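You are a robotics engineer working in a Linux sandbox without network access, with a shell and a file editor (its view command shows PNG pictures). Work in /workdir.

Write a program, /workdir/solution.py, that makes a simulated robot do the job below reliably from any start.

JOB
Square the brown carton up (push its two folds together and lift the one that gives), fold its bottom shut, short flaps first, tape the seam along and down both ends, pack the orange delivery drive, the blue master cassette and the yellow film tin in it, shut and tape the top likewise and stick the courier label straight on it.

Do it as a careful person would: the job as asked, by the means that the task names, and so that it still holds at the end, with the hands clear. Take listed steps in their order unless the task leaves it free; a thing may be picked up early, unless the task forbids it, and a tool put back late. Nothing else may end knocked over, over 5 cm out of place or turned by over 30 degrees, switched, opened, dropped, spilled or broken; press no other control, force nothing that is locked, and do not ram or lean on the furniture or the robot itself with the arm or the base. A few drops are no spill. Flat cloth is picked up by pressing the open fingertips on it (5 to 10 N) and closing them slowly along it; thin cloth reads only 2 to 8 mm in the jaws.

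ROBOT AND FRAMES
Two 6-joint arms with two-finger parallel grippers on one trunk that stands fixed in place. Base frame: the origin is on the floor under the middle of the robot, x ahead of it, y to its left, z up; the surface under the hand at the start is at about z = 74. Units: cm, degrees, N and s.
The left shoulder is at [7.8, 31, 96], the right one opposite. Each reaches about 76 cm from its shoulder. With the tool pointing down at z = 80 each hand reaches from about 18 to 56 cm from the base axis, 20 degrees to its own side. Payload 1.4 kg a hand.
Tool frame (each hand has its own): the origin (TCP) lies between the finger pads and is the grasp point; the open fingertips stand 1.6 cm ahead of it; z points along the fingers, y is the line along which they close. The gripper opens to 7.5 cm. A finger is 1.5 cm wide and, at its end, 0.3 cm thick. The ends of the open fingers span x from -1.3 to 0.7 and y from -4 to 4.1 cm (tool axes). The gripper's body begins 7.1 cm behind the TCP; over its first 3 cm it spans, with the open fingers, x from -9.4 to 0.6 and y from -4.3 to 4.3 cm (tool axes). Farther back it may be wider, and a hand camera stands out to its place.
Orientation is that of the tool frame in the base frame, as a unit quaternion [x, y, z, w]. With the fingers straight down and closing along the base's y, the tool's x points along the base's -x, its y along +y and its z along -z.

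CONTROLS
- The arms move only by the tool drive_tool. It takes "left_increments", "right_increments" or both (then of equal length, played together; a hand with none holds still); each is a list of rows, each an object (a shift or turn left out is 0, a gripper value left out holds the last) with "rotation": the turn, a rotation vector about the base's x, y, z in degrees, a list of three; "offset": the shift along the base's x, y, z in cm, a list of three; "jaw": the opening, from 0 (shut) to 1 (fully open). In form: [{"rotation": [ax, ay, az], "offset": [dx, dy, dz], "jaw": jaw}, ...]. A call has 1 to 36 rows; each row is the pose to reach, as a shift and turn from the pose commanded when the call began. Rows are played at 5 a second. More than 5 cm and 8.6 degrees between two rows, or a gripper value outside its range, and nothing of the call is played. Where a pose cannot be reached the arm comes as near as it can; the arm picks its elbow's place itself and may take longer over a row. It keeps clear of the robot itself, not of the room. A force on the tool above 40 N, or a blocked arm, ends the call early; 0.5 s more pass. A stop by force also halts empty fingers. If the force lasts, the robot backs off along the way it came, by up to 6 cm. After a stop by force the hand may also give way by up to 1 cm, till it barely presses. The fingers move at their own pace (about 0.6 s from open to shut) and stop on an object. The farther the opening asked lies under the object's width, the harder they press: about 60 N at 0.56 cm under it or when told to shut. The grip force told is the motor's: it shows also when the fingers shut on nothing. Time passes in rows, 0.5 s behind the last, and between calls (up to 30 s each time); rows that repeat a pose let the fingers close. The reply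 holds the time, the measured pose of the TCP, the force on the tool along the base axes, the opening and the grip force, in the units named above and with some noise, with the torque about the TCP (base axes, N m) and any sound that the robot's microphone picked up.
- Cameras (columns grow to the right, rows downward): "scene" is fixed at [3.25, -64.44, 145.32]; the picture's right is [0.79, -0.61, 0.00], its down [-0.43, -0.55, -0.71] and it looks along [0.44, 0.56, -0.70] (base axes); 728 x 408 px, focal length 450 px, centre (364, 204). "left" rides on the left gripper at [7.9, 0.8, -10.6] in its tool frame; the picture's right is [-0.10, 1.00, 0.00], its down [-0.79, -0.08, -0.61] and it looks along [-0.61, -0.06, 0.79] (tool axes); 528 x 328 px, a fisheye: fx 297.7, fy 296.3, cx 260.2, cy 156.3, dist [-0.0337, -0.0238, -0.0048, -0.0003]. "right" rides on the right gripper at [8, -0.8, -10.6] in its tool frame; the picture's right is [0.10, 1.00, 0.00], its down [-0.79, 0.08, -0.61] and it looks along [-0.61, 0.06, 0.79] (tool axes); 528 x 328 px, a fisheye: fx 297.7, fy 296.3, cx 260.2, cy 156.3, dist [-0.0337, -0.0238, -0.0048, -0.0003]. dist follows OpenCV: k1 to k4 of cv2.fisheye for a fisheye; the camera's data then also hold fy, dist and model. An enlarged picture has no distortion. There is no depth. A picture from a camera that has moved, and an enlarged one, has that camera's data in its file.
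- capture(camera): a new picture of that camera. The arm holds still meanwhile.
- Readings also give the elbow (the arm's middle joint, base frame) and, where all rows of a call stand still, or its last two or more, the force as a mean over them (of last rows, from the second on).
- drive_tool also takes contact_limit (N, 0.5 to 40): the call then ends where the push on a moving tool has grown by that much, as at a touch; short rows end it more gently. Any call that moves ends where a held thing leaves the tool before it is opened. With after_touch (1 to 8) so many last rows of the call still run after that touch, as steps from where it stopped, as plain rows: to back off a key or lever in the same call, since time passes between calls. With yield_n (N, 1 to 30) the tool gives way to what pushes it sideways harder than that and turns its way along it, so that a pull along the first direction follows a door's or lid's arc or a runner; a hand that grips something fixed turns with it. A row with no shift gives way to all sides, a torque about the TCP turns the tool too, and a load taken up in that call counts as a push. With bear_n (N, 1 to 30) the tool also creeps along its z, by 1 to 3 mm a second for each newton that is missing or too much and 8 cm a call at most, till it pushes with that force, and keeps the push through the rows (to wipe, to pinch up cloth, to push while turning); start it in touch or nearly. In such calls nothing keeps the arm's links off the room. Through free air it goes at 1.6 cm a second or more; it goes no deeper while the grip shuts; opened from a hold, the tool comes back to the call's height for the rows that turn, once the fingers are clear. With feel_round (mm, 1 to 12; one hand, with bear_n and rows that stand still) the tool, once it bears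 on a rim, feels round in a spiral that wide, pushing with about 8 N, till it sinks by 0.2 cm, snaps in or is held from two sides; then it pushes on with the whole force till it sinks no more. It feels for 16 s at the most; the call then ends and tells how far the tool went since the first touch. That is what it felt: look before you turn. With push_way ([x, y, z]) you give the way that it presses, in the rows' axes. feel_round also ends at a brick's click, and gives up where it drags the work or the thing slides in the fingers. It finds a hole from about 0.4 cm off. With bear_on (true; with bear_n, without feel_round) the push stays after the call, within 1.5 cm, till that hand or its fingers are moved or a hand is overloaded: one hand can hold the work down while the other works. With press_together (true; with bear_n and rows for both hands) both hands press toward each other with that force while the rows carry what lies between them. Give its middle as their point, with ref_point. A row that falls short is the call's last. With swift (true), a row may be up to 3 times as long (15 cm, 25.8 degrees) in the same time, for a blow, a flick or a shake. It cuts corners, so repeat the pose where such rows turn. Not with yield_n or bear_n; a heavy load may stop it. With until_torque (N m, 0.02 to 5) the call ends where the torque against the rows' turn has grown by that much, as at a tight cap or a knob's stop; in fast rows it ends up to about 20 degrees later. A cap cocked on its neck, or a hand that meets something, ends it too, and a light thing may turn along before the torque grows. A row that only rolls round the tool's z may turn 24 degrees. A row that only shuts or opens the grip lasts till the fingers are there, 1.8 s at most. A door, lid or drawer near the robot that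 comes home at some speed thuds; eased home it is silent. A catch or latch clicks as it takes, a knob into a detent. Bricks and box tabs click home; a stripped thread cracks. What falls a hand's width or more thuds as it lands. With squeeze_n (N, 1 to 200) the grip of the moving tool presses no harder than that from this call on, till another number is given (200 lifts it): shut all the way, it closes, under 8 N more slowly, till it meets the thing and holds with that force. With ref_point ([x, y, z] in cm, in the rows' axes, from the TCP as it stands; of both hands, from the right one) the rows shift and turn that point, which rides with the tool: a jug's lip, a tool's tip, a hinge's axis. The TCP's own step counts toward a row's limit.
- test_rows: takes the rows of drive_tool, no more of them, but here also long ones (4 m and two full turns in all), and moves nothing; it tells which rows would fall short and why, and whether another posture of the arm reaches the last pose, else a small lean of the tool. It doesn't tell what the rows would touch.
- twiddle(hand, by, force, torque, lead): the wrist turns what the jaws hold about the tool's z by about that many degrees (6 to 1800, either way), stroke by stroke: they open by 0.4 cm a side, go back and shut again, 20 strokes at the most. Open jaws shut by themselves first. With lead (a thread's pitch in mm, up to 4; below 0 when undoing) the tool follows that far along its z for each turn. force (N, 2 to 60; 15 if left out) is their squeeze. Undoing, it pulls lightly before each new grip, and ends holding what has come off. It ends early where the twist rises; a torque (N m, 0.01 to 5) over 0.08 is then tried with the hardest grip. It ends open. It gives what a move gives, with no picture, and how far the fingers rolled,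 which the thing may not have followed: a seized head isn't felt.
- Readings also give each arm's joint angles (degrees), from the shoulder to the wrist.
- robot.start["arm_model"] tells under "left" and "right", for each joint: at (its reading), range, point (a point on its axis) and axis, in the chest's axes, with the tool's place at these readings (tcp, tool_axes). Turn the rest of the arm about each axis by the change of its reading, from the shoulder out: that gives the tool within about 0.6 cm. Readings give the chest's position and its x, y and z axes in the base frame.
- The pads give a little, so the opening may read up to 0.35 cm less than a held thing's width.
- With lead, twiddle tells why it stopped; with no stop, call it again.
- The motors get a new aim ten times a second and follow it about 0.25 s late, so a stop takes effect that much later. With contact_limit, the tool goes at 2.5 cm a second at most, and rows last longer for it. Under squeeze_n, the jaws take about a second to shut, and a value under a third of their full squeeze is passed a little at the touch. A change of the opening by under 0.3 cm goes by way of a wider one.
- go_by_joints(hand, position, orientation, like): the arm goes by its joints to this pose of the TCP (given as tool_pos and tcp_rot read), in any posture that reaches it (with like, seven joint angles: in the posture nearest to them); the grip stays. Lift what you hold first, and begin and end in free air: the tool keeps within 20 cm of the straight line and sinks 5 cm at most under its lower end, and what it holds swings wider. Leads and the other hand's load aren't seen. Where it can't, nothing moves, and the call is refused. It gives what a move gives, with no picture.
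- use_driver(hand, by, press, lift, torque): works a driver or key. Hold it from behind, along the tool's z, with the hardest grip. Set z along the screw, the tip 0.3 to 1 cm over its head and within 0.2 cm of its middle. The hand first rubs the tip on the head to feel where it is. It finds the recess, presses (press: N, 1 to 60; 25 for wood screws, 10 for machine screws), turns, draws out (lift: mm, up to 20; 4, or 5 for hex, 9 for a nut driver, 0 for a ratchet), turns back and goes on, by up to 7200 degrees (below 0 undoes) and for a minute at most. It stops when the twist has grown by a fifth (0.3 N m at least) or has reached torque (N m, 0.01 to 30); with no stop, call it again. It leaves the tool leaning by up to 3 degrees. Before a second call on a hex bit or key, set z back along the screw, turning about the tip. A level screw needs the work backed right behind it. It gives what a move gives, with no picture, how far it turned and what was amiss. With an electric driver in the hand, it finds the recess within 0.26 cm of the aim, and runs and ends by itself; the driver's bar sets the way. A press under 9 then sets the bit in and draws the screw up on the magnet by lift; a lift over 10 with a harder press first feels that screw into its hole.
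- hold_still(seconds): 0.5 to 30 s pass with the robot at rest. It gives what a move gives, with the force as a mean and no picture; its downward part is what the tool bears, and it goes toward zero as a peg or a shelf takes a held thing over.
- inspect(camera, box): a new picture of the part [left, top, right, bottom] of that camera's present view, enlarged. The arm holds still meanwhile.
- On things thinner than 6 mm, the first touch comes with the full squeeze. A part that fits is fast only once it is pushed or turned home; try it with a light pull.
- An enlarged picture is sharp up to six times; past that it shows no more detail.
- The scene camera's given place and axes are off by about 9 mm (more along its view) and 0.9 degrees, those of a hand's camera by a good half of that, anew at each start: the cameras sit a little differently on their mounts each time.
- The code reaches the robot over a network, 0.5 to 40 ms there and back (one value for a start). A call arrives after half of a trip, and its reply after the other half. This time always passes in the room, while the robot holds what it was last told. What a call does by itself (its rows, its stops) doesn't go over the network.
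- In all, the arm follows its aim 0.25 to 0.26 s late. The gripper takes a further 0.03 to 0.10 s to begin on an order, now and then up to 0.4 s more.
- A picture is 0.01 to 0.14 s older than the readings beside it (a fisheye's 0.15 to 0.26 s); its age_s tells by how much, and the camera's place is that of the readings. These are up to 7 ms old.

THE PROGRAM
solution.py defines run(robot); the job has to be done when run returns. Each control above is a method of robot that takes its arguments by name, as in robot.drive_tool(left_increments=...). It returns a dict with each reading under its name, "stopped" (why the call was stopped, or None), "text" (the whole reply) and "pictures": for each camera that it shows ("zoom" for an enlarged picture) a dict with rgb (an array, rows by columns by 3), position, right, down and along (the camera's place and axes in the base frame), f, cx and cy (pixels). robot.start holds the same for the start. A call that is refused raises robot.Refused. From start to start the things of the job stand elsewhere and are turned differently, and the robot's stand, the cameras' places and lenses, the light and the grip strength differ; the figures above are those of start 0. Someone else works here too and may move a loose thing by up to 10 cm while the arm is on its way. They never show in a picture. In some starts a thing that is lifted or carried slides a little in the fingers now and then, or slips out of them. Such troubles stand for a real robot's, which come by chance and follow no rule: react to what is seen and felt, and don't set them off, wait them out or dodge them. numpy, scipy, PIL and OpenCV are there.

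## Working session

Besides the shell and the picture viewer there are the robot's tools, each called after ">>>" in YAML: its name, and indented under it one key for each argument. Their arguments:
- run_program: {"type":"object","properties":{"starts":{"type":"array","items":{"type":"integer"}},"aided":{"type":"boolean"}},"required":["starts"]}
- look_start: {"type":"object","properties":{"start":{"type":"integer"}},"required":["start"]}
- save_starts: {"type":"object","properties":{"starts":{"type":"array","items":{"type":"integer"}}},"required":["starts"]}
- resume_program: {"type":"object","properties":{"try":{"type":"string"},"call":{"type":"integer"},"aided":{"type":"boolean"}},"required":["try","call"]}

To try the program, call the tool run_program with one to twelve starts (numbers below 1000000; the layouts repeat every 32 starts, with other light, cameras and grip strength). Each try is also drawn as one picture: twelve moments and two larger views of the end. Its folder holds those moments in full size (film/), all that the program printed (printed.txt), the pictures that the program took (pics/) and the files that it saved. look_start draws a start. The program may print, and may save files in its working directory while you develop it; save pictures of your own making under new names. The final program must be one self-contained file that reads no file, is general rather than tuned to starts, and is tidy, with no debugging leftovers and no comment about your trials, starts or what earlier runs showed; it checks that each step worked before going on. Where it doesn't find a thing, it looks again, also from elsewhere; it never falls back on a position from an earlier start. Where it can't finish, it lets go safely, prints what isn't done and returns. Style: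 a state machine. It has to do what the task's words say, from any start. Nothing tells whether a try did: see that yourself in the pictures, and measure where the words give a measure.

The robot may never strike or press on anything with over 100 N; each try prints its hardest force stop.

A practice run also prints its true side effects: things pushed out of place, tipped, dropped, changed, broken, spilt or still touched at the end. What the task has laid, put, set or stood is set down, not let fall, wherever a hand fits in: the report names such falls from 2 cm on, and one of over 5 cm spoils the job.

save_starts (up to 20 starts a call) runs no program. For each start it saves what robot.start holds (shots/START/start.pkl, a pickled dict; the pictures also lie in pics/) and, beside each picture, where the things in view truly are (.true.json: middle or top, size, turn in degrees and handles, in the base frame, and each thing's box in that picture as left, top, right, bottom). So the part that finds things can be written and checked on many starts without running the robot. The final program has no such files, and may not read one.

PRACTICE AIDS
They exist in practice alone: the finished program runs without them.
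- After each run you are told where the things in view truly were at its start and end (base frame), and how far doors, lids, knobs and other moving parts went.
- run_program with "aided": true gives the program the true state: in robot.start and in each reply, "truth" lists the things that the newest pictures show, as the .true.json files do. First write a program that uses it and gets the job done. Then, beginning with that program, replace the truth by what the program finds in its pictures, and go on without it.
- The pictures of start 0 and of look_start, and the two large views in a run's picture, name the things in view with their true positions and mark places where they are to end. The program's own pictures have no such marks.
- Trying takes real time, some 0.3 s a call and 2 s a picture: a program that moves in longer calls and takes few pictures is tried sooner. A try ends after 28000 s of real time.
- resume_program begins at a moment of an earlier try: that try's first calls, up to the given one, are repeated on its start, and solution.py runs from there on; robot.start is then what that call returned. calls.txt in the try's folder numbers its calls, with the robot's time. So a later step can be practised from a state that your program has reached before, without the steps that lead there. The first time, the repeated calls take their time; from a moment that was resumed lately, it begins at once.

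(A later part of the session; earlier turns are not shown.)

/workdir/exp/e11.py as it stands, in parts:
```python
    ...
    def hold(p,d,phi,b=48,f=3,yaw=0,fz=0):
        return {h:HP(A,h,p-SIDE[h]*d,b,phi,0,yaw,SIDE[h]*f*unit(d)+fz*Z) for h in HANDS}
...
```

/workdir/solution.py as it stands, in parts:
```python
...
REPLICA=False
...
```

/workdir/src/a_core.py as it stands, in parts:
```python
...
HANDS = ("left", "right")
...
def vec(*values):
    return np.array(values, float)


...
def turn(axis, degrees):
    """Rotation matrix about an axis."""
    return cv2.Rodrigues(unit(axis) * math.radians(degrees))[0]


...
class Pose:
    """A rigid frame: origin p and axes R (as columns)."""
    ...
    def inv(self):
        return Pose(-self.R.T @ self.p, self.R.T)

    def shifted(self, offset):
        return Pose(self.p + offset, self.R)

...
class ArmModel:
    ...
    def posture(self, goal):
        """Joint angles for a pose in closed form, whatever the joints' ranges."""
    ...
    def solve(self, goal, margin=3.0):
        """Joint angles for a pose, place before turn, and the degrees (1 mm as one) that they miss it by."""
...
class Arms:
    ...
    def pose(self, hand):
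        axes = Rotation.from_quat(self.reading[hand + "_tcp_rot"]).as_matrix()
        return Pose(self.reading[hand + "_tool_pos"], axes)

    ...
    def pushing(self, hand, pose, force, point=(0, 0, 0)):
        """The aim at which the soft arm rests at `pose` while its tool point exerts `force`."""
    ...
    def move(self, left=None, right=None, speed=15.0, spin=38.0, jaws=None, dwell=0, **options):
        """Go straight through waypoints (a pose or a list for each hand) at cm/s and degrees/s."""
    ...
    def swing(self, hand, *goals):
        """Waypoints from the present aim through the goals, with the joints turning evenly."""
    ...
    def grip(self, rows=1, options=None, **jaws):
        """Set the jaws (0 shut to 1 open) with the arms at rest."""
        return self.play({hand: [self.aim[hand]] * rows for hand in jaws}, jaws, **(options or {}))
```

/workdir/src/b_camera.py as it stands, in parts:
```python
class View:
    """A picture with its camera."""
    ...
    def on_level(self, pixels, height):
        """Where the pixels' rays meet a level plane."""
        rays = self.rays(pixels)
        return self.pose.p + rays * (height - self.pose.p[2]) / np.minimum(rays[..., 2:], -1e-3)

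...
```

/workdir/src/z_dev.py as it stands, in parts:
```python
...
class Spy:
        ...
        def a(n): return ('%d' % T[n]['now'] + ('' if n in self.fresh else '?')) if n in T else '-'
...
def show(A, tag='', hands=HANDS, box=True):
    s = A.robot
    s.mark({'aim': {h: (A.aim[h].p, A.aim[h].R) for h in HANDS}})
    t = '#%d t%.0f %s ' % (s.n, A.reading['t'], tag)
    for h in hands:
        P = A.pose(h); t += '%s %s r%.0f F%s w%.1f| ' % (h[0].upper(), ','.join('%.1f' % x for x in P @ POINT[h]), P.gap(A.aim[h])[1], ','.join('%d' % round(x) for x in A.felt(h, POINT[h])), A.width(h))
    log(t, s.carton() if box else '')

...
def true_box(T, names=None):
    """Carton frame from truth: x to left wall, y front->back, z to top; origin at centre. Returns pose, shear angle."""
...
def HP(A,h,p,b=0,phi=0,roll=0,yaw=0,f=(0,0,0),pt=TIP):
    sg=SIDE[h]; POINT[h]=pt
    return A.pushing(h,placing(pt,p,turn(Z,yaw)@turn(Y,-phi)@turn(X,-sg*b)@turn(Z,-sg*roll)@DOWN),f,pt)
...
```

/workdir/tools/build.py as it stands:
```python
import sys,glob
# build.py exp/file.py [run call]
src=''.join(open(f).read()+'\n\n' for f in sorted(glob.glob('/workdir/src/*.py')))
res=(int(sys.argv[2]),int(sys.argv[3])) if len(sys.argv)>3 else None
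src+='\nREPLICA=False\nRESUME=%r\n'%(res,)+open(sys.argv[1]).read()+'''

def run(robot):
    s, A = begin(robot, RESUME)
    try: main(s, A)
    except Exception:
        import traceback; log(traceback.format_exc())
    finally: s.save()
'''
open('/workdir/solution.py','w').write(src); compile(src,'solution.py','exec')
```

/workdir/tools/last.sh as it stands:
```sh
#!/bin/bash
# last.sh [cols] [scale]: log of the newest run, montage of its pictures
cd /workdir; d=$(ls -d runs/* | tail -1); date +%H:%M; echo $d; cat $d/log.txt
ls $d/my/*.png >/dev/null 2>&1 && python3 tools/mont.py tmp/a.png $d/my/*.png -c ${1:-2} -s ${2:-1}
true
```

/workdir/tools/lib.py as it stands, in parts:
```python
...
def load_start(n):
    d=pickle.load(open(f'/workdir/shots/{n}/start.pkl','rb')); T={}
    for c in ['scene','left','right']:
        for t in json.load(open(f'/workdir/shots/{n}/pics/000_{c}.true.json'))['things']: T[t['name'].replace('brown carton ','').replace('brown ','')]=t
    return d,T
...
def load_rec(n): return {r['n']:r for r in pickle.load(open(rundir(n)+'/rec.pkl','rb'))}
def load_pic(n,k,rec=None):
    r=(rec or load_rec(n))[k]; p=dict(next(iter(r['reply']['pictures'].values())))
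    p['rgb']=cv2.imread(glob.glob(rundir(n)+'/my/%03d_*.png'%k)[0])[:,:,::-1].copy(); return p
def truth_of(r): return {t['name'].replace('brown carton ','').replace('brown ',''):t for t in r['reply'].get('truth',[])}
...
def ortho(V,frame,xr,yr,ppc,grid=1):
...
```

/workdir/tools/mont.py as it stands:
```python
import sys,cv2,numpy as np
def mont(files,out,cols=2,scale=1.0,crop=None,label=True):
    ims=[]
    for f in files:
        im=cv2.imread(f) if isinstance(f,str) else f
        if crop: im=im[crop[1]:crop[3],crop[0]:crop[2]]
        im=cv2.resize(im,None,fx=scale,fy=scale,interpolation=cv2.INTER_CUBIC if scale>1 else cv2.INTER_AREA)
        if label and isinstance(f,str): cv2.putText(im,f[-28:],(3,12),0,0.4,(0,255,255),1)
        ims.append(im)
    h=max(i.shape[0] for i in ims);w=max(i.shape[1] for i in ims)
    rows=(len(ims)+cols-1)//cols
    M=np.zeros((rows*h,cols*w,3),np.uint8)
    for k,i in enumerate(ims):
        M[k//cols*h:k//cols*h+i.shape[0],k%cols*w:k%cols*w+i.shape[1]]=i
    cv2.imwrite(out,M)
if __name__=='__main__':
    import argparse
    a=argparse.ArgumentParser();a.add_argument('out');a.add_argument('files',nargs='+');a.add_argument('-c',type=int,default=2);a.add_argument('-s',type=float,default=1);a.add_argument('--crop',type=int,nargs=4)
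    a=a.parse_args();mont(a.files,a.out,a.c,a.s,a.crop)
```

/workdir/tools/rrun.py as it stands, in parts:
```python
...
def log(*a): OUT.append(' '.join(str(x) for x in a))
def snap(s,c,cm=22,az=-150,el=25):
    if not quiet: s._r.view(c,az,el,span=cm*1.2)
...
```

>>> resume_program:
  try: "031_start7"
  call: 137
  aided: true

```text
start 7: the program ran to its end; ended at 235 s after 25 calls; force stops 0; side effects: cc gun is still touched; picture: runs/033_start7/film.png
truly, at the start (base frame, cm): brown carton middle [38.5, -2.8, 74.2], turned -79.0 degrees; orange delivery drive middle [51.6, 28.0, 75.0], turned -88.0 degrees; brown carton inside top [34.4, -3.6, 80.8], turned -79.0 degrees; blue master cassette middle [37.4, 24.3, 74.8], turned -139.0 degrees; yellow film tin middle [60.0, 6.1, 75.0], turned -176.0 degrees; courier label middle [59.3, 22.2, 81.5], turned -86.0 degrees; brown carton front bottom flap middle [30.5, -4.3, 74.2], turned to 0.0 degrees (shut 90.0, open 0.0); brown carton back bottom flap middle [32.9, -17.1, 75.0], turned to 0.0 degrees (shut 90.0, open 0.0); brown carton left bottom flap middle [30.2, -0.8, 74.8], turned to 0.0 degrees (shut 90.0, open 0.0); brown carton back wall middle [40.9, -15.5, 75.0], turned to 178.0 degrees (shut 90.0, open 0.0); brown carton left wall middle [37.8, 0.7, 74.8], turned to 2.0 degrees (shut 90.0, open 0.0); brown carton right bottom flap middle [34.0, -20.4, 74.4], turned to -0.0 degrees (shut 90.0, open 0.0); brown carton right wall middle [41.6, -19.0, 74.4], turned to 2.0 degrees (shut 90.0, open 0.0); brown carton front top flap middle [46.5, -1.2, 74.2], turned to 0.0 degrees (shut 90.0, open 0.0); brown carton left top flap middle [45.4, 2.1, 74.8], turned to 0.0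 degrees (shut 90.0, open 0.0); brown carton back top flap middle [48.9, -14.0, 75.0], turned to 0.0 degrees (shut 90.0, open 0.0)
truly, at the end (base frame, cm): brown carton middle [49.1, -7.5, 85.4], turned 177.0 degrees; orange delivery drive middle [51.6, 28.0, 75.0], turned -88.0 degrees; brown carton inside top [48.7, -14.1, 89.6], turned 177.0 degrees; blue master cassette middle [37.4, 24.3, 74.8], turned -139.0 degrees; yellow film tin middle [60.0, 6.1, 75.0], turned -176.0 degrees; courier label middle [59.3, 22.2, 81.5], turned -86.0 degrees; red tape gun middle [31.0, -29.8, 110.6], turned -41.0 degrees; brown carton right wall middle [38.3, -13.6, 85.4], turned to 87.5 degrees (shut 90.0, open 0.0); brown carton right bottom flap middle [41.6, -13.9, 89.8], turned to 89.6 degrees (shut 90.0, open 0.0); brown carton right top flap middle [38.3, -13.5, 77.7], turned to 0.0 degrees (shut 90.0, open 0.0); brown carton front bottom flap middle [48.9, -10.8, 90.2], turned to 89.4 degrees (shut 90.0, open 0.0); brown carton back bottom flap middle [48.0, -17.5, 90.2], turned to 90.0 degrees (shut 90.0, open 0.0); brown carton front top flap middle [49.1, -7.5, 77.3], turned to 0.5 degrees (shut 90.0, open 0.0); brown carton back wall middle [47.8, -20.8, 85.4], turned to 92.5 degrees (shut 90.0, open 0.0); brown carton left bottom flap middle [55.3, -14.4, 89.8], turned to 89.6 degrees (shut 90.0, open 0.0); brown carton back top flap middle [47.8, -20.7, 77.3], turned to 0.5 degrees (shut 90.0, open 0.0)
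truly, parts that move: brown carton front bottom flap turns from 90 (shut) to 0 (open) degrees: 0 at the start, 0 to 89.4 on the way, 89.4 at the end; brown carton back bottom flap turns from 90 (shut) to 0 (open) degrees: 0 at the start, 0 to 90.4 on the way, 90 at the end; brown carton left bottom flap turns from 90 (shut) to 0 (open) degrees: 0 at the start, 0 to 90.3 on the way, 89.6 at the end; brown carton back wall turns from 90 (shut) to 0 (open) degrees: 178 at the start, 92.5 to 178 on the way, 92.5 at the end; brown carton left wall turns from 90 (shut) to 0 (open) degrees: 2 at the start, 2 to 87.5 on the way, 87.5 at the end; brown carton right bottom flap turns from 90 (shut) to 0 (open) degrees: -0 at the start, -0 to 90.3 on the way, 89.6 at the end; brown carton right wall turns from 90 (shut) to 0 (open) degrees: 2 at the start, 2 to 87.5 on the way, 87.5 at the end; brown carton front top flap turns from 90 (shut) to 0 (open) degrees: 0 at the start, -0.4 to 1.2 on the way, 0.5 at the end
```

```bash
cd /workdir && tools/last.sh 2 0.8 | sed 's/ box.*//'
```

```text
05:06
runs/033_start7
#138 f[-5.1,0.4,-2.3] at 12.9,0.2,-1.2 true u11.8 z-1.2 a68 t87 a65 F5.6,-0.5,2.8 w2.19
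#139 z-2.0[-6.7,1.2,-7.6] at 13.0,0.3,-1.4 true u11.8 z-1.3 a69 t86 a65 F5.7,-0.7,7.0 w2.19
#140 z-2.7[-8.0,1.8,-9.1] at 13.0,0.5,-1.6 true u11.8 z-1.4 a69 t87 a65 F7.0,-1.4,8.3 w2.19
#141 z-3.4[-9.3,2.4,-10.7] at 13.0,0.5,-1.7 true u11.7 z-1.3 a70 t87 a66 F8.2,-2.0,9.9 w2.19
#142 z-4.1[-10.7,3.1,-12.1] at 13.1,0.6,-1.8 true u11.7 z-1.3 a71 t87 a67 F9.3,-2.6,11.1 w2.19
#143 z-4.8[-10.6,2.6,-13.1] at 13.0,0.9,-1.9 true u11.7 z-1.3 a72 t86 a68 F9.0,-2.2,11.8 w2.19
#144 z-5.5[-9.1,1.1,-13.5] at 13.0,1.3,-2.2 true u11.6 z-1.4 a73 t86 a68 F8.1,-1.0,12.6 w2.19
  #145 heard: rip
#145 z-6.2[-1.4,-1.7,-1.6] at 13.1,-0.1,-7.9 true u11.8 z-7.8 a67 t84 a64 F1.3,1.9,2.0 w2.19
#146 z-6.9[-3.5,0.3,-2.0] at 13.2,-0.5,-8.8 true u11.7 z-8.7 a67 t83 a63 F2.5,-0.2,1.2 w2.19
#147 z-7.6[-3.7,0.4,-2.1] at 13.2,-0.5,-9.5 true u11.7 z-9.4 a67 t83 a63 F2.8,-0.2,1.4 w2.19
#149 a55[-5.0,0.8,-2.2] at 13.1,0.0,-9.5 true u11.7 z-9.7 a58 t85 a55 F5.1,-0.6,2.6 w2.19
#150 a46[-4.0,-0.1,-2.0] at 12.9,0.4,-9.3 true u11.8 z-10.0 a48 t85 a47 F4.8,-0.6,2.9 w2.19
#151 a38[-5.7,0.4,-3.2] at 13.9,1.9,-8.5 true u13.1 z-9.4 a40 t86 a38 F5.0,-0.2,3.2 w2.19
#152 a30[-4.2,-1.3,-1.9] at 14.3,2.6,-6.9 true u14.0 z-8.2 a31 t87 a31 F4.2,1.0,2.2 w2.19
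#153 away[1.1,-1.7,1.6] at 17.9,0.6,-2.8 true u16.8 z-3.9 a31 t84 a30 F-1.2,2.0,-1.7 w2.19
  #154 heard: snap
#154 away[0.4,-1.1,1.0] at 18.0,-7.4,0.2 true u17.7 z-0.8 a20 t84 a20 F-0.5,0.7,-0.3 w2.19
#155 away[7.0,-3.7,9.7] at 3.9,-25.5,5.4 true u5.2 z5.3 a17 t89 a21 F-1.2,0.8,-1.8 w2.19
#159 turned L[-4.5,-5.6,-10.6] F0,-1,-1| R[-16.0,17.4,-10.4] F1,0,-1|
```

View /workdir/tmp/a.png

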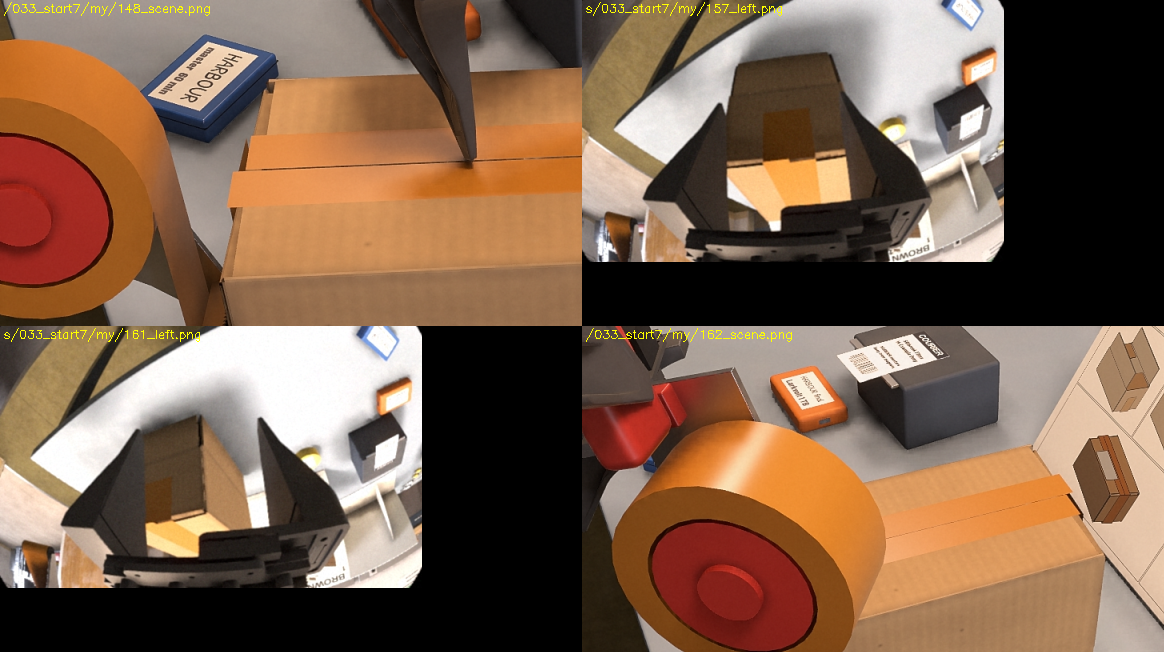

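```bash
cd /workdir
cat > tmp/t.py <<'E'
exec(open('tools/lib.py').read())
ims=[]
for run,k in ((32,171),(33,157),(33,161)):
    rec=load_rec(run); T=truth_of(rec[k]); Tall={}
    for n in sorted(rec):
        if n<=k: Tall.update(truth_of(rec[n]))
    B,th=true_box(Tall,truth_of(rec[k-1])); V=View(load_pic(run,k,rec)); e=B.R[:,0]*np.sign(B.R[:,0]@(V.pose.p-B.p))
    F=Pose(B.p+10.35*e+4.98*Z,np.array([np.cross(Z,e),-Z,-e]).T); im=ortho(V,F,(-9,9),(-4,14),24); ims.append(np.clip(im*1.8,0,255).astype(np.uint8))
mont(ims,'tmp/a.png',cols=3)
E
python3 tmp/t.py
```

```text
(no output)
```

View /workdir/tmp/a.png

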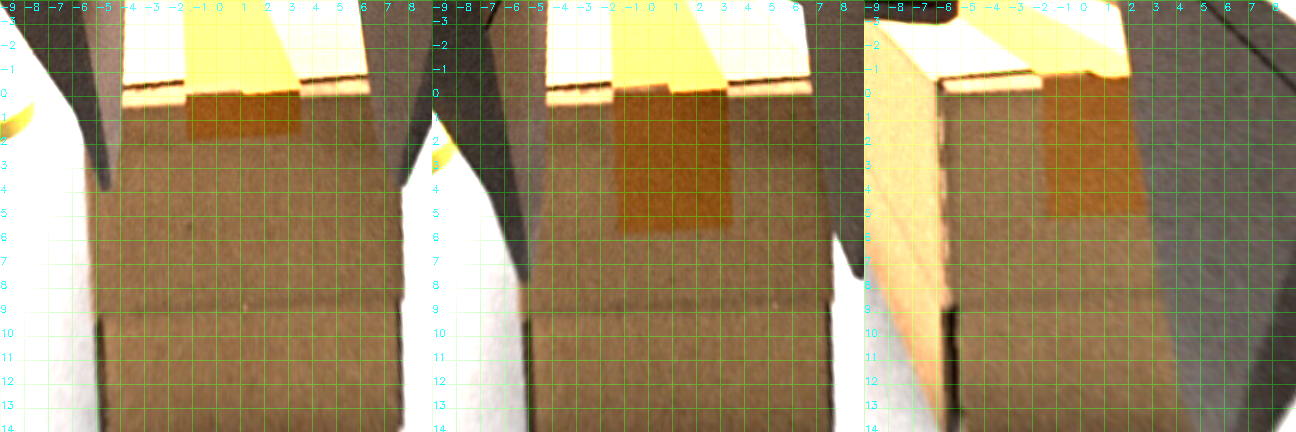

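```bash
cd /workdir
cat > tmp/t.py <<'E'
exec(open('tools/lib.py').read())
for n in range(12):
    d,T=load_start(n); p=d['pictures']['scene']; V=View(p); print(n,np.round(p['position']),V.on_level(V.centre,74).round(),round(p['f']),p['rgb'].shape[:2],np.round(d['left_tool_pos']),np.round(d['right_tool_pos']),np.round(d['chest position'],1))
d,T=load_start(7); print(T['courier label']); print([ (k,v) for k,v in T.items() if 'feed' in k or 'disp' in k])
print(json.load(open('tools/layouts.json'))['7'])
E
python3 tmp/t.py;  python3 tools/mont.py tmp/a.png runs/033_start7/my/162_scene.png -c 1 -s 3 --crop 280 0 550 170
```

```text
0 [  3. -64. 145.] [48. -7. 74.] 450 (408, 728) [35. 49. 95.] [ 38. -19.  96.] [-0. -0. 96.]
1 [ -8. -92. 164.] [45. -7. 74.] 560 (408, 728) [30. 14. 96.] [ 26.  -9. 102.] [-0.  0. 96.]
2 [ -1.  37. 167.] [ 47. -18.  74.] 560 (408, 728) [29. 41. 95.] [ 33. -21.  96.] [-0. -0. 96.]
3 [ 14. -73. 143.] [ 54. -17.  74.] 554 (408, 728) [28. 45. 99.] [ 33. -21.  96.] [ 0.  0. 96.]
4 [ 26. -66. 147.] [53. -1. 74.] 560 (408, 728) [34. 20. 96.] [ 32. -11.  96.] [ 0. -0. 96.]
5 [ 27. -74. 140.] [61. 12. 74.] 486 (408, 728) [29. 16. 98.] [32. -8. 96.] [-0.  0. 96.]
6 [ 15.  62. 168.] [55. -6. 74.] 560 (408, 728) [22. 50. 99.] [33. -8. 96.] [ 0.  0. 96.]
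7 [ 25. -68. 139.] [54. -5. 74.] 560 (408, 728) [23. 49. 99.] [33. -8. 96.] [-0. -0. 96.]
8 [ 10.  47. 161.] [ 65. -18.  74.] 560 (408, 728) [27. 46. 95.] [ 31. -12.  96.] [-0.  0. 96.]
9 [ 14. -57. 146.] [57. -3. 74.] 560 (408, 728) [34. 21. 98.] [ 31. -12. 100.] [-0. -0. 96.]
10 [ 19.  57. 164.] [36. -4. 74.] 405 (408, 728) [ 28.  44. 102.] [ 35. -18.  96.] [ 0.  0. 96.]
11 [ 11. -74. 136.] [ 49. -12.  74.] 560 (408, 728) [27. 45. 99.] [ 35. -19.  96.] [ 0.  0. 96.]
{'name': 'courier label', 'centre': [59.3, 22.2, 81.5], 'size': [5.6, 10.0, 0.0], 'yaw': -86.0, 'tilt': 0, 'foot_top_z': [81.4, 81.6], 'box': [416, 231, 447, 268]}
[]
{'carton': [38.52283417048019, -2.7986022194185116, -79.0], 'feeder': [62.591961365857415, 22.430196363355613, -86.0], 'table': [26, -46], 'leaflet': [76.7, -11, -90], 'gun': [48.7, -35.6, 4]}
```

View /workdir/tmp/a.png

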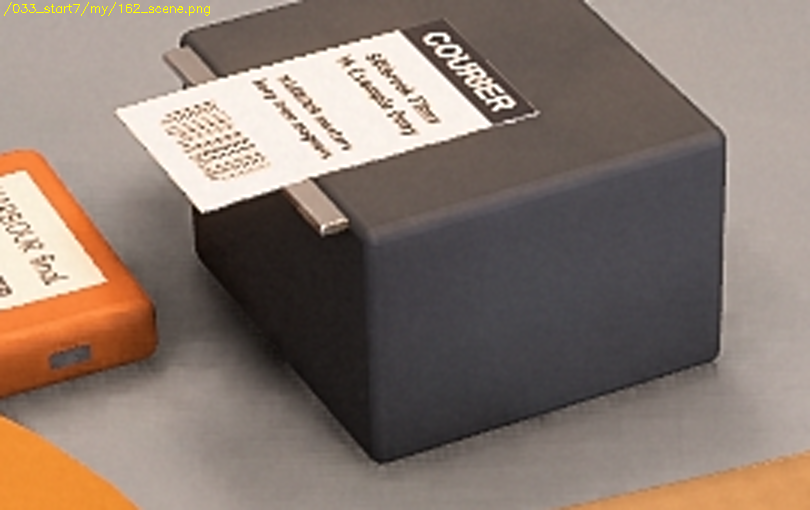

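```bash
cd /workdir && cat > exp/e22.py <<'E'
def lab(s,A,t):
    l=s.T['courier label']; show(A,t,['left'],0); log('   label',l['centre'],l['yaw'],l['tilt'],l['foot_top_z'],'' if 'courier label' in s.fresh else 'old')
def main(s,A):
    l=s.T['courier label']; hd=l['yaw']+90; e=turn(Z,hd)@X; p=np.array(l['centre'])-3.3*e
    P=lambda q,phi=25:HP(A,'left',q,0,phi,-90,hd)
    log(A.model['left'].solve(P(p)),A.model['left'].solve(P(p-4*e+1*Z)))
    A.move(left=A.swing('left',P(p-6*e+14*Z,35)),jaws={'left':0.45})
    A.move(left=P(p-4*e+1*Z,35)); lab(s,A,'before')
E
sed -i 's/HP(A,.left.,q,0,phi,-90,hd)/HP(A,"left",q,0,90-phi,-90,hd)/' exp/e22.py
cat >> exp/e22.py <<'E'
    if not REPLICA: s.capture(camera='left')
    A.move(left=P(p),speed=5); lab(s,A,'at'); snap(s,p,7)
    A.grip(left=0); lab(s,A,'shut'); snap(s,p,7)
    A.move(left=P(p-3*e+1*Z),speed=4); lab(s,A,'pull')
    A.move(left=P(p-8*e+4*Z,30),speed=4); lab(s,A,'pull'); snap(s,p,9)
    A.move(left=P(p-10*e+14*Z,30),speed=8); lab(s,A,'up'); snap(s,p-7*e+11*Z,9)
    if not REPLICA: s.capture(camera='left')
    show(A,'end')
E
python3 tools/rrun.py exp/e22.py 7 | grep -v label; python3 tools/build.py exp/e22.py 33 159
```

```text
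== 7 mu 1.15 tor 0.001 fr 1.15 crease 1.02 mass 0.07 mut 0.475
(array([  8.72,  39.76, 135.36, -59.57, 101.51,  95.44]), np.float64(2.7582981661360416e-05)) (array([ 10.41,  34.15, 145.27, -63.71, 103.04,  96.2 ]), np.float64(3.0815593443581604e-05))
#2 t5 before L 52.0,21.5,82.5 r0 F0,0,0 w3.4|  
#3 t7 at L 55.8,21.7,81.5 r0 F-3,0,1 w3.4|  
#4 t7 shut L 55.9,21.7,81.5 r0 F-2,0,1 w-0.1|  
#5 t9 pull L 53.1,22.0,82.2 r0 F3,-1,-2 w-0.1|  
#6 t11 pull L 48.3,21.6,85.6 r0 F3,-1,-2 w-0.1|  
#7 t13 up L 46.0,21.5,95.3 r0 F2,0,-1 w-0.1|  
#7 t13 end L 46.0,21.5,95.3 r0 F2,0,-1 w-0.1| R 32.9,-7.8,93.9 r0 F0,0,0 w7.5|  box 39.8,-9.2,74.6 y11 r0 p90 th2
```

>>> resume_program:
  try: "033_start7"
  call: 159
  aided: true

```text
start 7: the program ran to its end; ended at 245 s after 13 calls; force stops 0; side effects: cc label is still touched; cc gun is still touched; picture: runs/034_start7/film.png
truly, at the start (base frame, cm): brown carton middle [38.5, -2.8, 74.2], turned -79.0 degrees; orange delivery drive middle [51.6, 28.0, 75.0], turned -88.0 degrees; brown carton inside top [34.4, -3.6, 80.8], turned -79.0 degrees; blue master cassette middle [37.4, 24.3, 74.8], turned -139.0 degrees; yellow film tin middle [60.0, 6.1, 75.0], turned -176.0 degrees; courier label middle [59.3, 22.2, 81.5], turned -86.0 degrees; brown carton front bottom flap middle [30.5, -4.3, 74.2], turned to 0.0 degrees (shut 90.0, open 0.0); brown carton back bottom flap middle [32.9, -17.1, 75.0], turned to 0.0 degrees (shut 90.0, open 0.0); brown carton left bottom flap middle [30.2, -0.8, 74.8], turned to 0.0 degrees (shut 90.0, open 0.0); brown carton back wall middle [40.9, -15.5, 75.0], turned to 178.0 degrees (shut 90.0, open 0.0); brown carton left wall middle [37.8, 0.7, 74.8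], turned to 2.0 degrees (shut 90.0, open 0.0); brown carton right bottom flap middle [34.0, -20.4, 74.4], turned to -0.0 degrees (shut 90.0, open 0.0); brown carton right wall middle [41.6, -19.0, 74.4], turned to 2.0 degrees (shut 90.0, open 0.0); brown carton front top flap middle [46.5, -1.2, 74.2], turned to 0.0 degrees (shut 90.0, open 0.0); brown carton left top flap middle [45.4, 2.1, 74.8], turned to 0.0 degrees (shut 90.0, open 0.0); brown carton back top flap middle [48.9, -14.0, 75.0], turned to 0.0 degrees (shut 90.0, open 0.0)
truly, at the end (base frame, cm): orange delivery drive middle [51.6, 28.0, 75.0], turned -88.0 degrees; brown carton inside top [48.7, -14.1, 89.6], turned 177.0 degrees; blue master cassette middle [37.4, 24.3, 74.8], turned -139.0 degrees; yellow film tin middle [60.0, 6.1, 75.0], turned -176.0 degrees; courier label middle [48.6, 21.6, 92.1], turned -87.0 degrees; red tape gun middle [31.0, -29.8, 110.6], turned -41.0 degrees; label feeder middle [62.5, 22.4, 77.7], turned -86.0 degrees; brown carton right bottom flap middle [41.6, -13.9, 89.8], turned to 89.6 degrees (shut 90.0, open 0.0); brown carton front bottom flap middle [48.9, -10.8, 90.2], turned to 89.4 degrees (shut 90.0, open 0.0); brown carton back bottom flap middle [48.0, -17.5, 90.2], turned to 90.0 degrees (shut 90.0, open 0.0); brown carton right wall middle [38.3, -13.6, 85.4], turned to 87.5 degrees (shut 90.0, open 0.0); brown carton back wall middle [47.8, -20.8, 85.4], turned to 92.5 degrees (shut 90.0, open 0.0); brown carton left bottom flap middle [55.3, -14.4, 89.8], turned to 89.6 degrees (shut 90.0, open 0.0); brown carton right top flap middle [38.3, -13.5, 77.7], turned to 0.0 degrees (shut 90.0, open 0.0); brown carton left wall middle [58.6, -14.7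, 85.4], turned to 87.5 degrees (shut 90.0, open 0.0); brown carton left top flap middle [58.6, -14.7, 77.7], turned to -0.0 degrees (shut 90.0, open 0.0)
truly, parts that move: brown carton front bottom flap turns from 90 (shut) to 0 (open) degrees: 0 at the start, 0 to 89.4 on the way, 89.4 at the end; brown carton back bottom flap turns from 90 (shut) to 0 (open) degrees: 0 at the start, 0 to 90.2 on the way, 90 at the end; brown carton left bottom flap turns from 90 (shut) to 0 (open) degrees: 0 at the start, 0 to 89.8 on the way, 89.6 at the end; brown carton back wall turns from 90 (shut) to 0 (open) degrees: 178 at the start, 92.5 to 178 on the way, 92.5 at the end; brown carton left wall turns from 90 (shut) to 0 (open) degrees: 2 at the start, 2 to 87.5 on the way, 87.5 at the end; brown carton right bottom flap turns from 90 (shut) to 0 (open) degrees: -0 at the start, -0 to 89.8 on the way, 89.6 at the end; brown carton right wall turns from 90 (shut) to 0 (open) degrees: 2 at the start, 2 to 87.5 on the way, 87.5 at the end; brown carton front top flap turns from 90 (shut) to 0 (open) degrees: 0 at the start, -0.1 to 1.2 on the way, 0.5 at the end
```

```bash
cd /workdir && tools/last.sh 3 0.7
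```

```text
05:11
runs/034_start7
(array([  8.72,  39.77, 135.33, -59.55, 101.51,  95.44]), np.float64(2.7568383454011834e-05)) (array([ 10.41,  34.15, 145.25, -63.69, 103.04,  96.19]), np.float64(3.0796845064939346e-05))
#161 t236 before L 52.3,21.7,82.6 r1 F3,-1,-2 w3.4|  
   label [59.3, 22.2, 81.5] -86.0 0 [81.4, 81.6] 
#163 t238 at L 55.8,21.8,81.6 r0 F-3,1,1 w3.4|  
   label [59.3, 22.2, 81.5] -86.0 0 [81.4, 81.6] 
#165 t239 shut L 56.1,21.8,82.7 r3 F-8,2,5 w0.0|  
   label [59.5, 22.1, 82.3] -86.0 2 [81.5, 83.0] 
#167 t240 pull L 53.2,21.6,82.5 r1 F3,0,-1 w0.0|  
   label [56.6, 22.1, 81.9] -86.0 12 [81.0, 82.8] 
#168 t243 pull L 48.2,21.3,85.4 r0 F4,-1,-2 w0.0|  
   label [50.7, 21.8, 82.6] -87.0 40 [79.3, 85.8] 
#170 t245 up L 46.1,21.2,95.1 r1 F6,-1,-3 w0.0|  
   label [48.7, 21.6, 92.2] -87.0 39 [89.0, 95.4] 
#172 t245 end L 46.1,21.2,95.1 r1 F6,-1,-3 w0.0| R 28.8,-27.4,115.6 r7 F0,1,-5 w2.2|  box 48.4,-14.1,85.4 y-93 r-0 p-180 th88 bot 89/89/89/90
```

View /workdir/tmp/a.png

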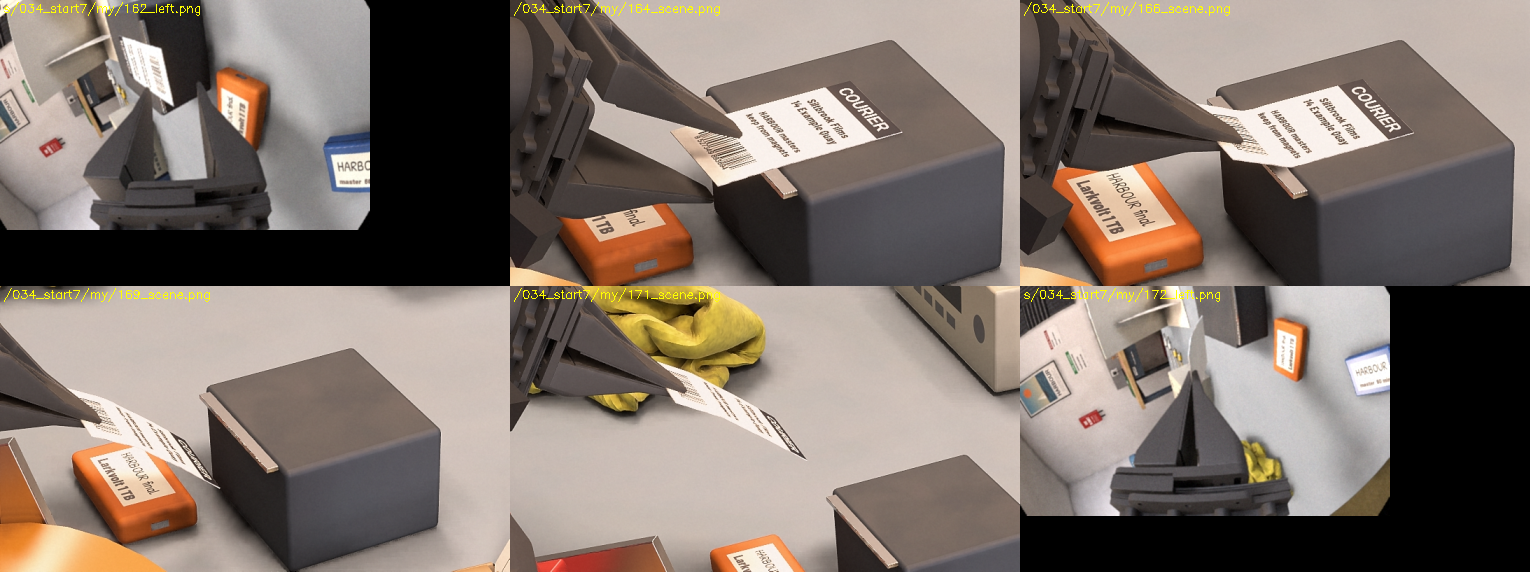

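```bash
cd /workdir
cat > exp/e23.py <<'E'
def lab(s,A,t):
    l=s.T['courier label']; show(A,t,['left'],0); log('   label',l['centre'],l['yaw'],l['tilt'],l['foot_top_z'],'' if 'courier label' in s.fresh else 'old')
def main(s,A):
    hd=-3; e=turn(Z,hd)@X; c=vec(48.4,-14.1,90.4)
    P=lambda u,z,phi=20,f=0:HP(A,'left',c+u*e+z*Z,0,90-phi,-90,hd,-f*Z)
    log(A.model['left'].solve(P(-3,0)),A.model['left'].solve(P(-3,8)))
    A.move(right=A.aim['right'].shifted(vec(0,-12,0)))
    A.move(left=A.swing('left',A.aim['left'].shifted(5*Z),P(-2,8))); lab(s,A,'over')
    A.move(left=P(-2,3.5),speed=5); lab(s,A,'touch'); snap(s,c,7)
    A.move(left=[P(-2.8,2),P(-3.1,0.6)],speed=3); lab(s,A,'down'); snap(s,c,7)
    A.move(left=P(-3.1,1.0),jaws={'left':0.12},dwell=3); lab(s,A,'open'); snap(s,c,7)
    A.move(left=P(-5,1.0),speed=3); lab(s,A,'back')
    A.move(left=P(-8,1.5),speed=3); lab(s,A,'back'); snap(s,c,7)
    show(A,'end')
E
python3 tools/rrun.py exp/e23.py 7 | grep -v label | head -4; python3 tools/build.py exp/e23.py 34 170
```

```text
== 7 mu 1.15 tor 0.001 fr 1.15 crease 1.02 mass 0.07 mut 0.475
(array([ 59.8 ,  40.  , 103.5 , -22.69, 141.55, 114.  ]), np.float64(2.936524863017647e-05)) (array([ 59.8 ,  30.7 ,  97.91,  -7.81, 141.55, 114.  ]), np.float64(3.240816017137392e-05))
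  #2 HIT left_cam|right_finger1 17.5
#2 t7 over L 46.2,-10.3,95.4 r13 F-8,6,-2 w7.5|  
```

>>> resume_program:
  try: "034_start7"
  call: 170
  aided: true

```text
start 7: the program ran to its end; ended at 258 s after 11 calls; force stops 0; side effects: cc label is still touched; cc gun is still touched; cc carton front bottom is still touched; picture: runs/035_start7/film.png
truly, at the start (base frame, cm): brown carton middle [38.5, -2.8, 74.2], turned -79.0 degrees; orange delivery drive middle [51.6, 28.0, 75.0], turned -88.0 degrees; brown carton inside top [34.4, -3.6, 80.8], turned -79.0 degrees; blue master cassette middle [37.4, 24.3, 74.8], turned -139.0 degrees; yellow film tin middle [60.0, 6.1, 75.0], turned -176.0 degrees; courier label middle [59.3, 22.2, 81.5], turned -86.0 degrees; brown carton front bottom flap middle [30.5, -4.3, 74.2], turned to 0.0 degrees (shut 90.0, open 0.0); brown carton back bottom flap middle [32.9, -17.1, 75.0], turned to 0.0 degrees (shut 90.0, open 0.0); brown carton left bottom flap middle [30.2, -0.8, 74.8], turned to 0.0 degrees (shut 90.0, open 0.0); brown carton back wall middle [40.9, -15.5, 75.0], turned to 178.0 degrees (shut 90.0, open 0.0); brown carton left wall middle [37.8, 0.7, 74.8], turned to 2.0 degrees (shut 90.0, open 0.0); brown carton right bottom flap middle [34.0, -20.4, 74.4], turned to -0.0 degrees (shut 90.0, open 0.0); brown carton right wall middle [41.6, -19.0, 74.4], turned to 2.0 degrees (shut 90.0, open 0.0); brown carton front top flap middle [46.5, -1.2, 74.2], turned to 0.0 degrees (shut 90.0, open 0.0); brown carton left top flap middle [45.4, 2.1, 74.8], turned to 0.0 degrees (shut 90.0, open 0.0); brown carton back top flap middle [48.9, -14.0, 75.0], turned to 0.0 degrees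 (shut 90.0, open 0.0)
truly, at the end (base frame, cm): brown carton middle [44.8, -7.5, 85.6], turned 175.0 degrees; orange delivery drive middle [51.6, 28.0, 75.0], turned -88.0 degrees; brown carton inside top [44.1, -14.1, 89.8], turned 175.0 degrees; blue master cassette middle [37.4, 24.3, 74.8], turned -139.0 degrees; yellow film tin middle [60.0, 6.1, 75.0], turned -176.0 degrees; courier label middle [45.0, -13.7, 91.1], turned -96.0 degrees; brown carton right bottom flap middle [37.0, -13.6, 89.9], turned to 89.6 degrees (shut 90.0, open 0.0); brown carton back bottom flap middle [43.2, -17.4, 90.4], turned to 89.9 degrees (shut 90.0, open 0.0); brown carton front bottom flap middle [44.4, -10.8, 90.4], turned to 89.4 degrees (shut 90.0, open 0.0); red tape gun middle [31.5, -42.4, 111.3], turned -52.0 degrees; brown carton right wall middle [33.8, -13.2, 85.4], turned to 87.5 degrees (shut 90.0, open 0.0); brown carton back wall middle [43.1, -20.7, 85.6], turned to 92.5 degrees (shut 90.0, open 0.0); brown carton left bottom flap middle [50.7, -14.5, 90.1], turned to 89.6 degrees (shut 90.0, open 0.0); brown carton right top flap middle [33.9, -13.2, 77.6], turned to 0.0 degrees (shut 90.0, open 0.0); brown carton left wall middle [54.0, -15.0, 85.8], turned to 87.5 degrees (shut 90.0, open 0.0); brown carton back top flap middle [43.2, -20.7, 77.4], turned to 0.6 degrees (shut 90.0, open 0.0)
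truly, parts that move: brown carton front bottom flap turns from 90 (shut) to 0 (open) degrees: 0 at the start, 0 to 89.4 on the way, 89.4 at the end; brown carton back bottom flap turns from 90 (shut) to 0 (open) degrees: 0 at the start, 0 to 90 on the way, 89.9 at the end; brown carton left bottom flap turns from 90 (shut) to 0 (open) degrees: 0 at the start, 0 to 89.6 on the way, 89.6 at the end; brown carton back wall turns from 90 (shut) to 0 (open) degrees: 178 at the start, 92.5 to 178 on the way, 92.5 at the end; brown carton left wall turns from 90 (shut) to 0 (open) degrees: 2 at the start, 2 to 87.5 on the way, 87.5 at the end; brown carton right bottom flap turns from 90 (shut) to 0 (open) degrees: -0 at the start, -0 to 89.6 on the way, 89.6 at the end; brown carton right wall turns from 90 (shut) to 0 (open) degrees: 2 at the start, 2 to 87.5 on the way, 87.5 at the end; brown carton front top flap turns from 90 (shut) to 0 (open) degrees: 0 at the start, 0 to 0 on the way, 0 at the end
```

```bash
cd /workdir && tools/last.sh 2 0.8
```

```text
05:13
runs/035_start7
(array([ 59.79,  40.  , 103.48, -22.68, 141.55, 114.  ]), np.float64(0.0006824895741941028)) (array([ 59.79,  30.7 ,  97.89,  -7.8 , 141.55, 114.  ]), np.float64(0.0007416390722398196))
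#172 t250 over L 46.6,-13.8,98.6 r0 F1,0,0 w0.0|  
   label [50.2, -13.5, 95.6] -94.0 30 [93.1, 98.1] 
#173 t251 touch L 46.5,-14.0,94.4 r0 F-1,0,0 w0.0|  
   label [50.4, -13.7, 92.2] -94.0 19 [90.4, 93.9] 
#175 t253 down L 45.6,-14.1,92.3 r1 F-1,1,1 w0.0|  
   label [49.8, -13.8, 91.2] -94.0 6 [90.4, 91.9] 
#177 t254 open L 45.6,-14.0,92.4 r1 F0,0,1 w0.8|  
   label [49.7, -13.7, 91.0] -94.0 8 [90.4, 91.5] 
#179 t256 back L 44.1,-14.1,92.4 r3 F3,-1,0 w0.8|  
   label [48.2, -13.7, 91.0] -94.0 7 [90.5, 91.6] 
#180 t258 back L 40.9,-13.9,92.5 r2 F2,-1,0 w0.8|  
   label [45.0, -13.7, 91.1] -96.0 7 [90.6, 91.6] 
#181 t258 end L 40.9,-13.9,92.5 r2 F2,-1,0 w0.8| R 29.5,-39.7,115.7 r7 F0,1,-5 w2.2|  box 43.9,-14.1,85.6 y-95 r1 p-180 th88 bot 89/89/89/89
```

View /workdir/tmp/a.png

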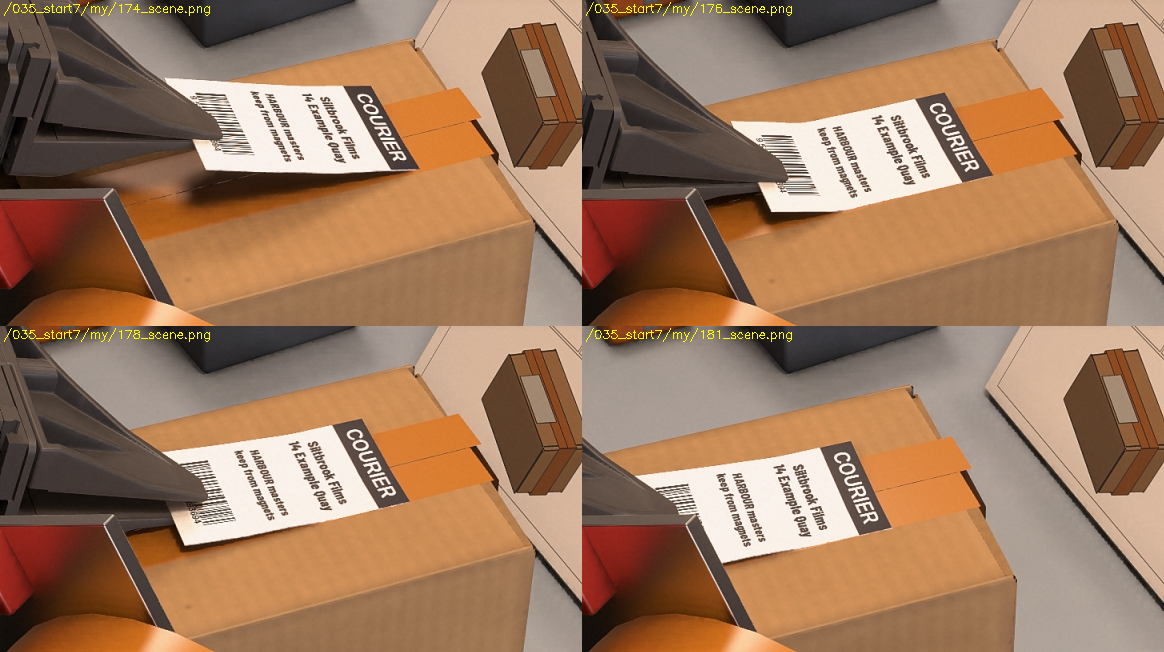

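```bash
cd /workdir && cat exp/gun.py - > exp/e24.py <<'E'
def lab(s,A,t):
    l=s.T['courier label']; show(A,t,HANDS,0); log('   label',l['centre'],l['yaw'],l['tilt'],l['foot_top_z'],'' if 'courier label' in s.fresh else 'old')
def main(s,A):
    hd=-3; e=turn(Z,hd)@X; c=vec(48.4,-14.1,90.4)
    P=lambda u,z,phi=28,f=0:HP(A,'left',c+u*e+z*Z,0,90-phi,-90,hd,-f*Z)
    A.load['right']=(4.7,hold.inv()@vec(1.5,0,0)); G=Pose((46,-38,76.9),turn(Z,62))@hold
    A.move(right=A.swing('right',A.pushing('right',G.shifted(18*Z),(0,0,0)))); A.move(right=A.pushing('right',G,(0,0,0)),speed=10)
    A.load['right']=(0,X); A.move(right=G); A.grip(right=0.6); log(s.T['red tape gun'])
    Q=lambda u,z,f=0,side=0:HP(A,'right',c+u*e+z*Z+side*Y,0,35,0,20,-f*Z)
    A.move(right=A.swing('right',G.shifted(14*Z),Q(0,10,0,-18),Q(5,5)),jaws={'right':0.6})
    A.move(left=[P(-2.6,2),P(-2.7,0.6)],speed=3); lab(s,A,'down')
    A.move(right=[Q(4.5,0.5),Q(4.5,0.5,8)],speed=5,jaws={'right':0.3}); lab(s,A,'hold'); snap(s,c,9)
    A.move(left=P(-2.7,1.0),jaws={'left':0.15},dwell=3); lab(s,A,'open')
    for u in (-5,-7,-10): A.move(left=P(u,1.5),speed=3); lab(s,A,'back')
    snap(s,c,9)
    A.move(left=P(-14,8).shifted(20*Y)); lab(s,A,'away')
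    A.move(right=[Q(4.5,0.5),Q(4.5,4),Q(-3,4),Q(-3,0.5),Q(-3,0.5,8),Q(-3,0.5),Q(-3,7)],speed=8); lab(s,A,'pressed'); s.capture(camera='right')
    show(A,'end')
E
python3 tools/build.py exp/e24.py 35 173
```

```text
(no output)
```

>>> resume_program:
  try: "035_start7"
  call: 173
  aided: true

```text
start 7: the program ran to its end; ended at 286 s after 16 calls; force stops 0; side effects: none; picture: runs/036_start7/film.png
truly, at the start (base frame, cm): brown carton middle [38.5, -2.8, 74.2], turned -79.0 degrees; orange delivery drive middle [51.6, 28.0, 75.0], turned -88.0 degrees; brown carton inside top [34.4, -3.6, 80.8], turned -79.0 degrees; blue master cassette middle [37.4, 24.3, 74.8], turned -139.0 degrees; yellow film tin middle [60.0, 6.1, 75.0], turned -176.0 degrees; courier label middle [59.3, 22.2, 81.5], turned -86.0 degrees; brown carton front bottom flap middle [30.5, -4.3, 74.2], turned to 0.0 degrees (shut 90.0, open 0.0); brown carton back bottom flap middle [32.9, -17.1, 75.0], turned to 0.0 degrees (shut 90.0, open 0.0); brown carton left bottom flap middle [30.2, -0.8, 74.8], turned to 0.0 degrees (shut 90.0, open 0.0); brown carton back wall middle [40.9, -15.5, 75.0], turned to 178.0 degrees (shut 90.0, open 0.0); brown carton left wall middle [37.8, 0.7, 74.8], turned to 2.0 degrees (shut 90.0, open 0.0); brown carton right bottom flap middle [34.0, -20.4, 74.4], turned to -0.0 degrees (shut 90.0, open 0.0); brown carton right wall middle [41.6, -19.0, 74.4], turned to 2.0 degrees (shut 90.0, open 0.0); brown carton front top flap middle [46.5, -1.2, 74.2], turned to 0.0 degrees (shut 90.0, open 0.0); brown carton left top flap middle [45.4, 2.1, 74.8], turned to 0.0 degrees (shut 90.0, open 0.0); brown carton back top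 flap middle [48.9, -14.0, 75.0], turned to 0.0 degrees (shut 90.0, open 0.0)
truly, at the end (base frame, cm): brown carton middle [49.8, -7.3, 85.4], turned 176.0 degrees; orange delivery drive middle [51.6, 28.0, 75.0], turned -88.0 degrees; brown carton inside top [49.4, -14.0, 89.6], turned 176.0 degrees; blue master cassette middle [37.4, 24.3, 74.8], turned -139.0 degrees; yellow film tin middle [60.0, 6.1, 75.0], turned -176.0 degrees; courier label middle [50.2, -14.0, 90.5], turned -98.0 degrees; brown carton right bottom flap middle [42.2, -13.7, 89.8], turned to 89.6 degrees (shut 90.0, open 0.0); brown carton back bottom flap middle [48.6, -17.3, 90.2], turned to 89.7 degrees (shut 90.0, open 0.0); brown carton front bottom flap middle [49.6, -10.7, 90.2], turned to 89.4 degrees (shut 90.0, open 0.0); brown carton right wall middle [38.9, -13.3, 85.4], turned to 87.4 degrees (shut 90.0, open 0.0); brown carton back wall middle [48.4, -20.6, 85.4], turned to 92.6 degrees (shut 90.0, open 0.0); brown carton left bottom flap middle [55.9, -14.3, 89.8], turned to 89.6 degrees (shut 90.0, open 0.0); brown carton left wall middle [59.2, -14.6, 85.4], turned to 87.4 degrees (shut 90.0, open 0.0); brown carton right top flap middle [38.9, -13.3, 77.7], turned to 0.0 degrees (shut 90.0, open 0.0); brown carton back top flap middle [48.4, -20.6, 77.3], turned to -0.0 degrees (shut 90.0, open 0.0); brown carton left top flap middle [59.2, -14.6, 77.7], turned to -0.0 degrees (shut 90.0, open 0.0)
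truly, parts that move: brown carton front bottom flap turns from 90 (shut) to 0 (open) degrees: 0 at the start, 0 to 89.4 on the way, 89.4 at the end; brown carton back bottom flap turns from 90 (shut) to 0 (open) degrees: 0 at the start, 0 to 90 on the way, 89.7 at the end; brown carton left bottom flap turns from 90 (shut) to 0 (open) degrees: 0 at the start, 0 to 89.6 on the way, 89.6 at the end; brown carton back wall turns from 90 (shut) to 0 (open) degrees: 178 at the start, 92.5 to 178 on the way, 92.6 at the end; brown carton left wall turns from 90 (shut) to 0 (open) degrees: 2 at the start, 2 to 87.5 on the way, 87.4 at the end; brown carton right bottom flap turns from 90 (shut) to 0 (open) degrees: -0 at the start, -0 to 89.6 on the way, 89.6 at the end; brown carton right wall turns from 90 (shut) to 0 (open) degrees: 2 at the start, 2 to 87.5 on the way, 87.4 at the end; brown carton front top flap turns from 90 (shut) to 0 (open) degrees: 0 at the start, 0 to 0 on the way, 0 at the end
```

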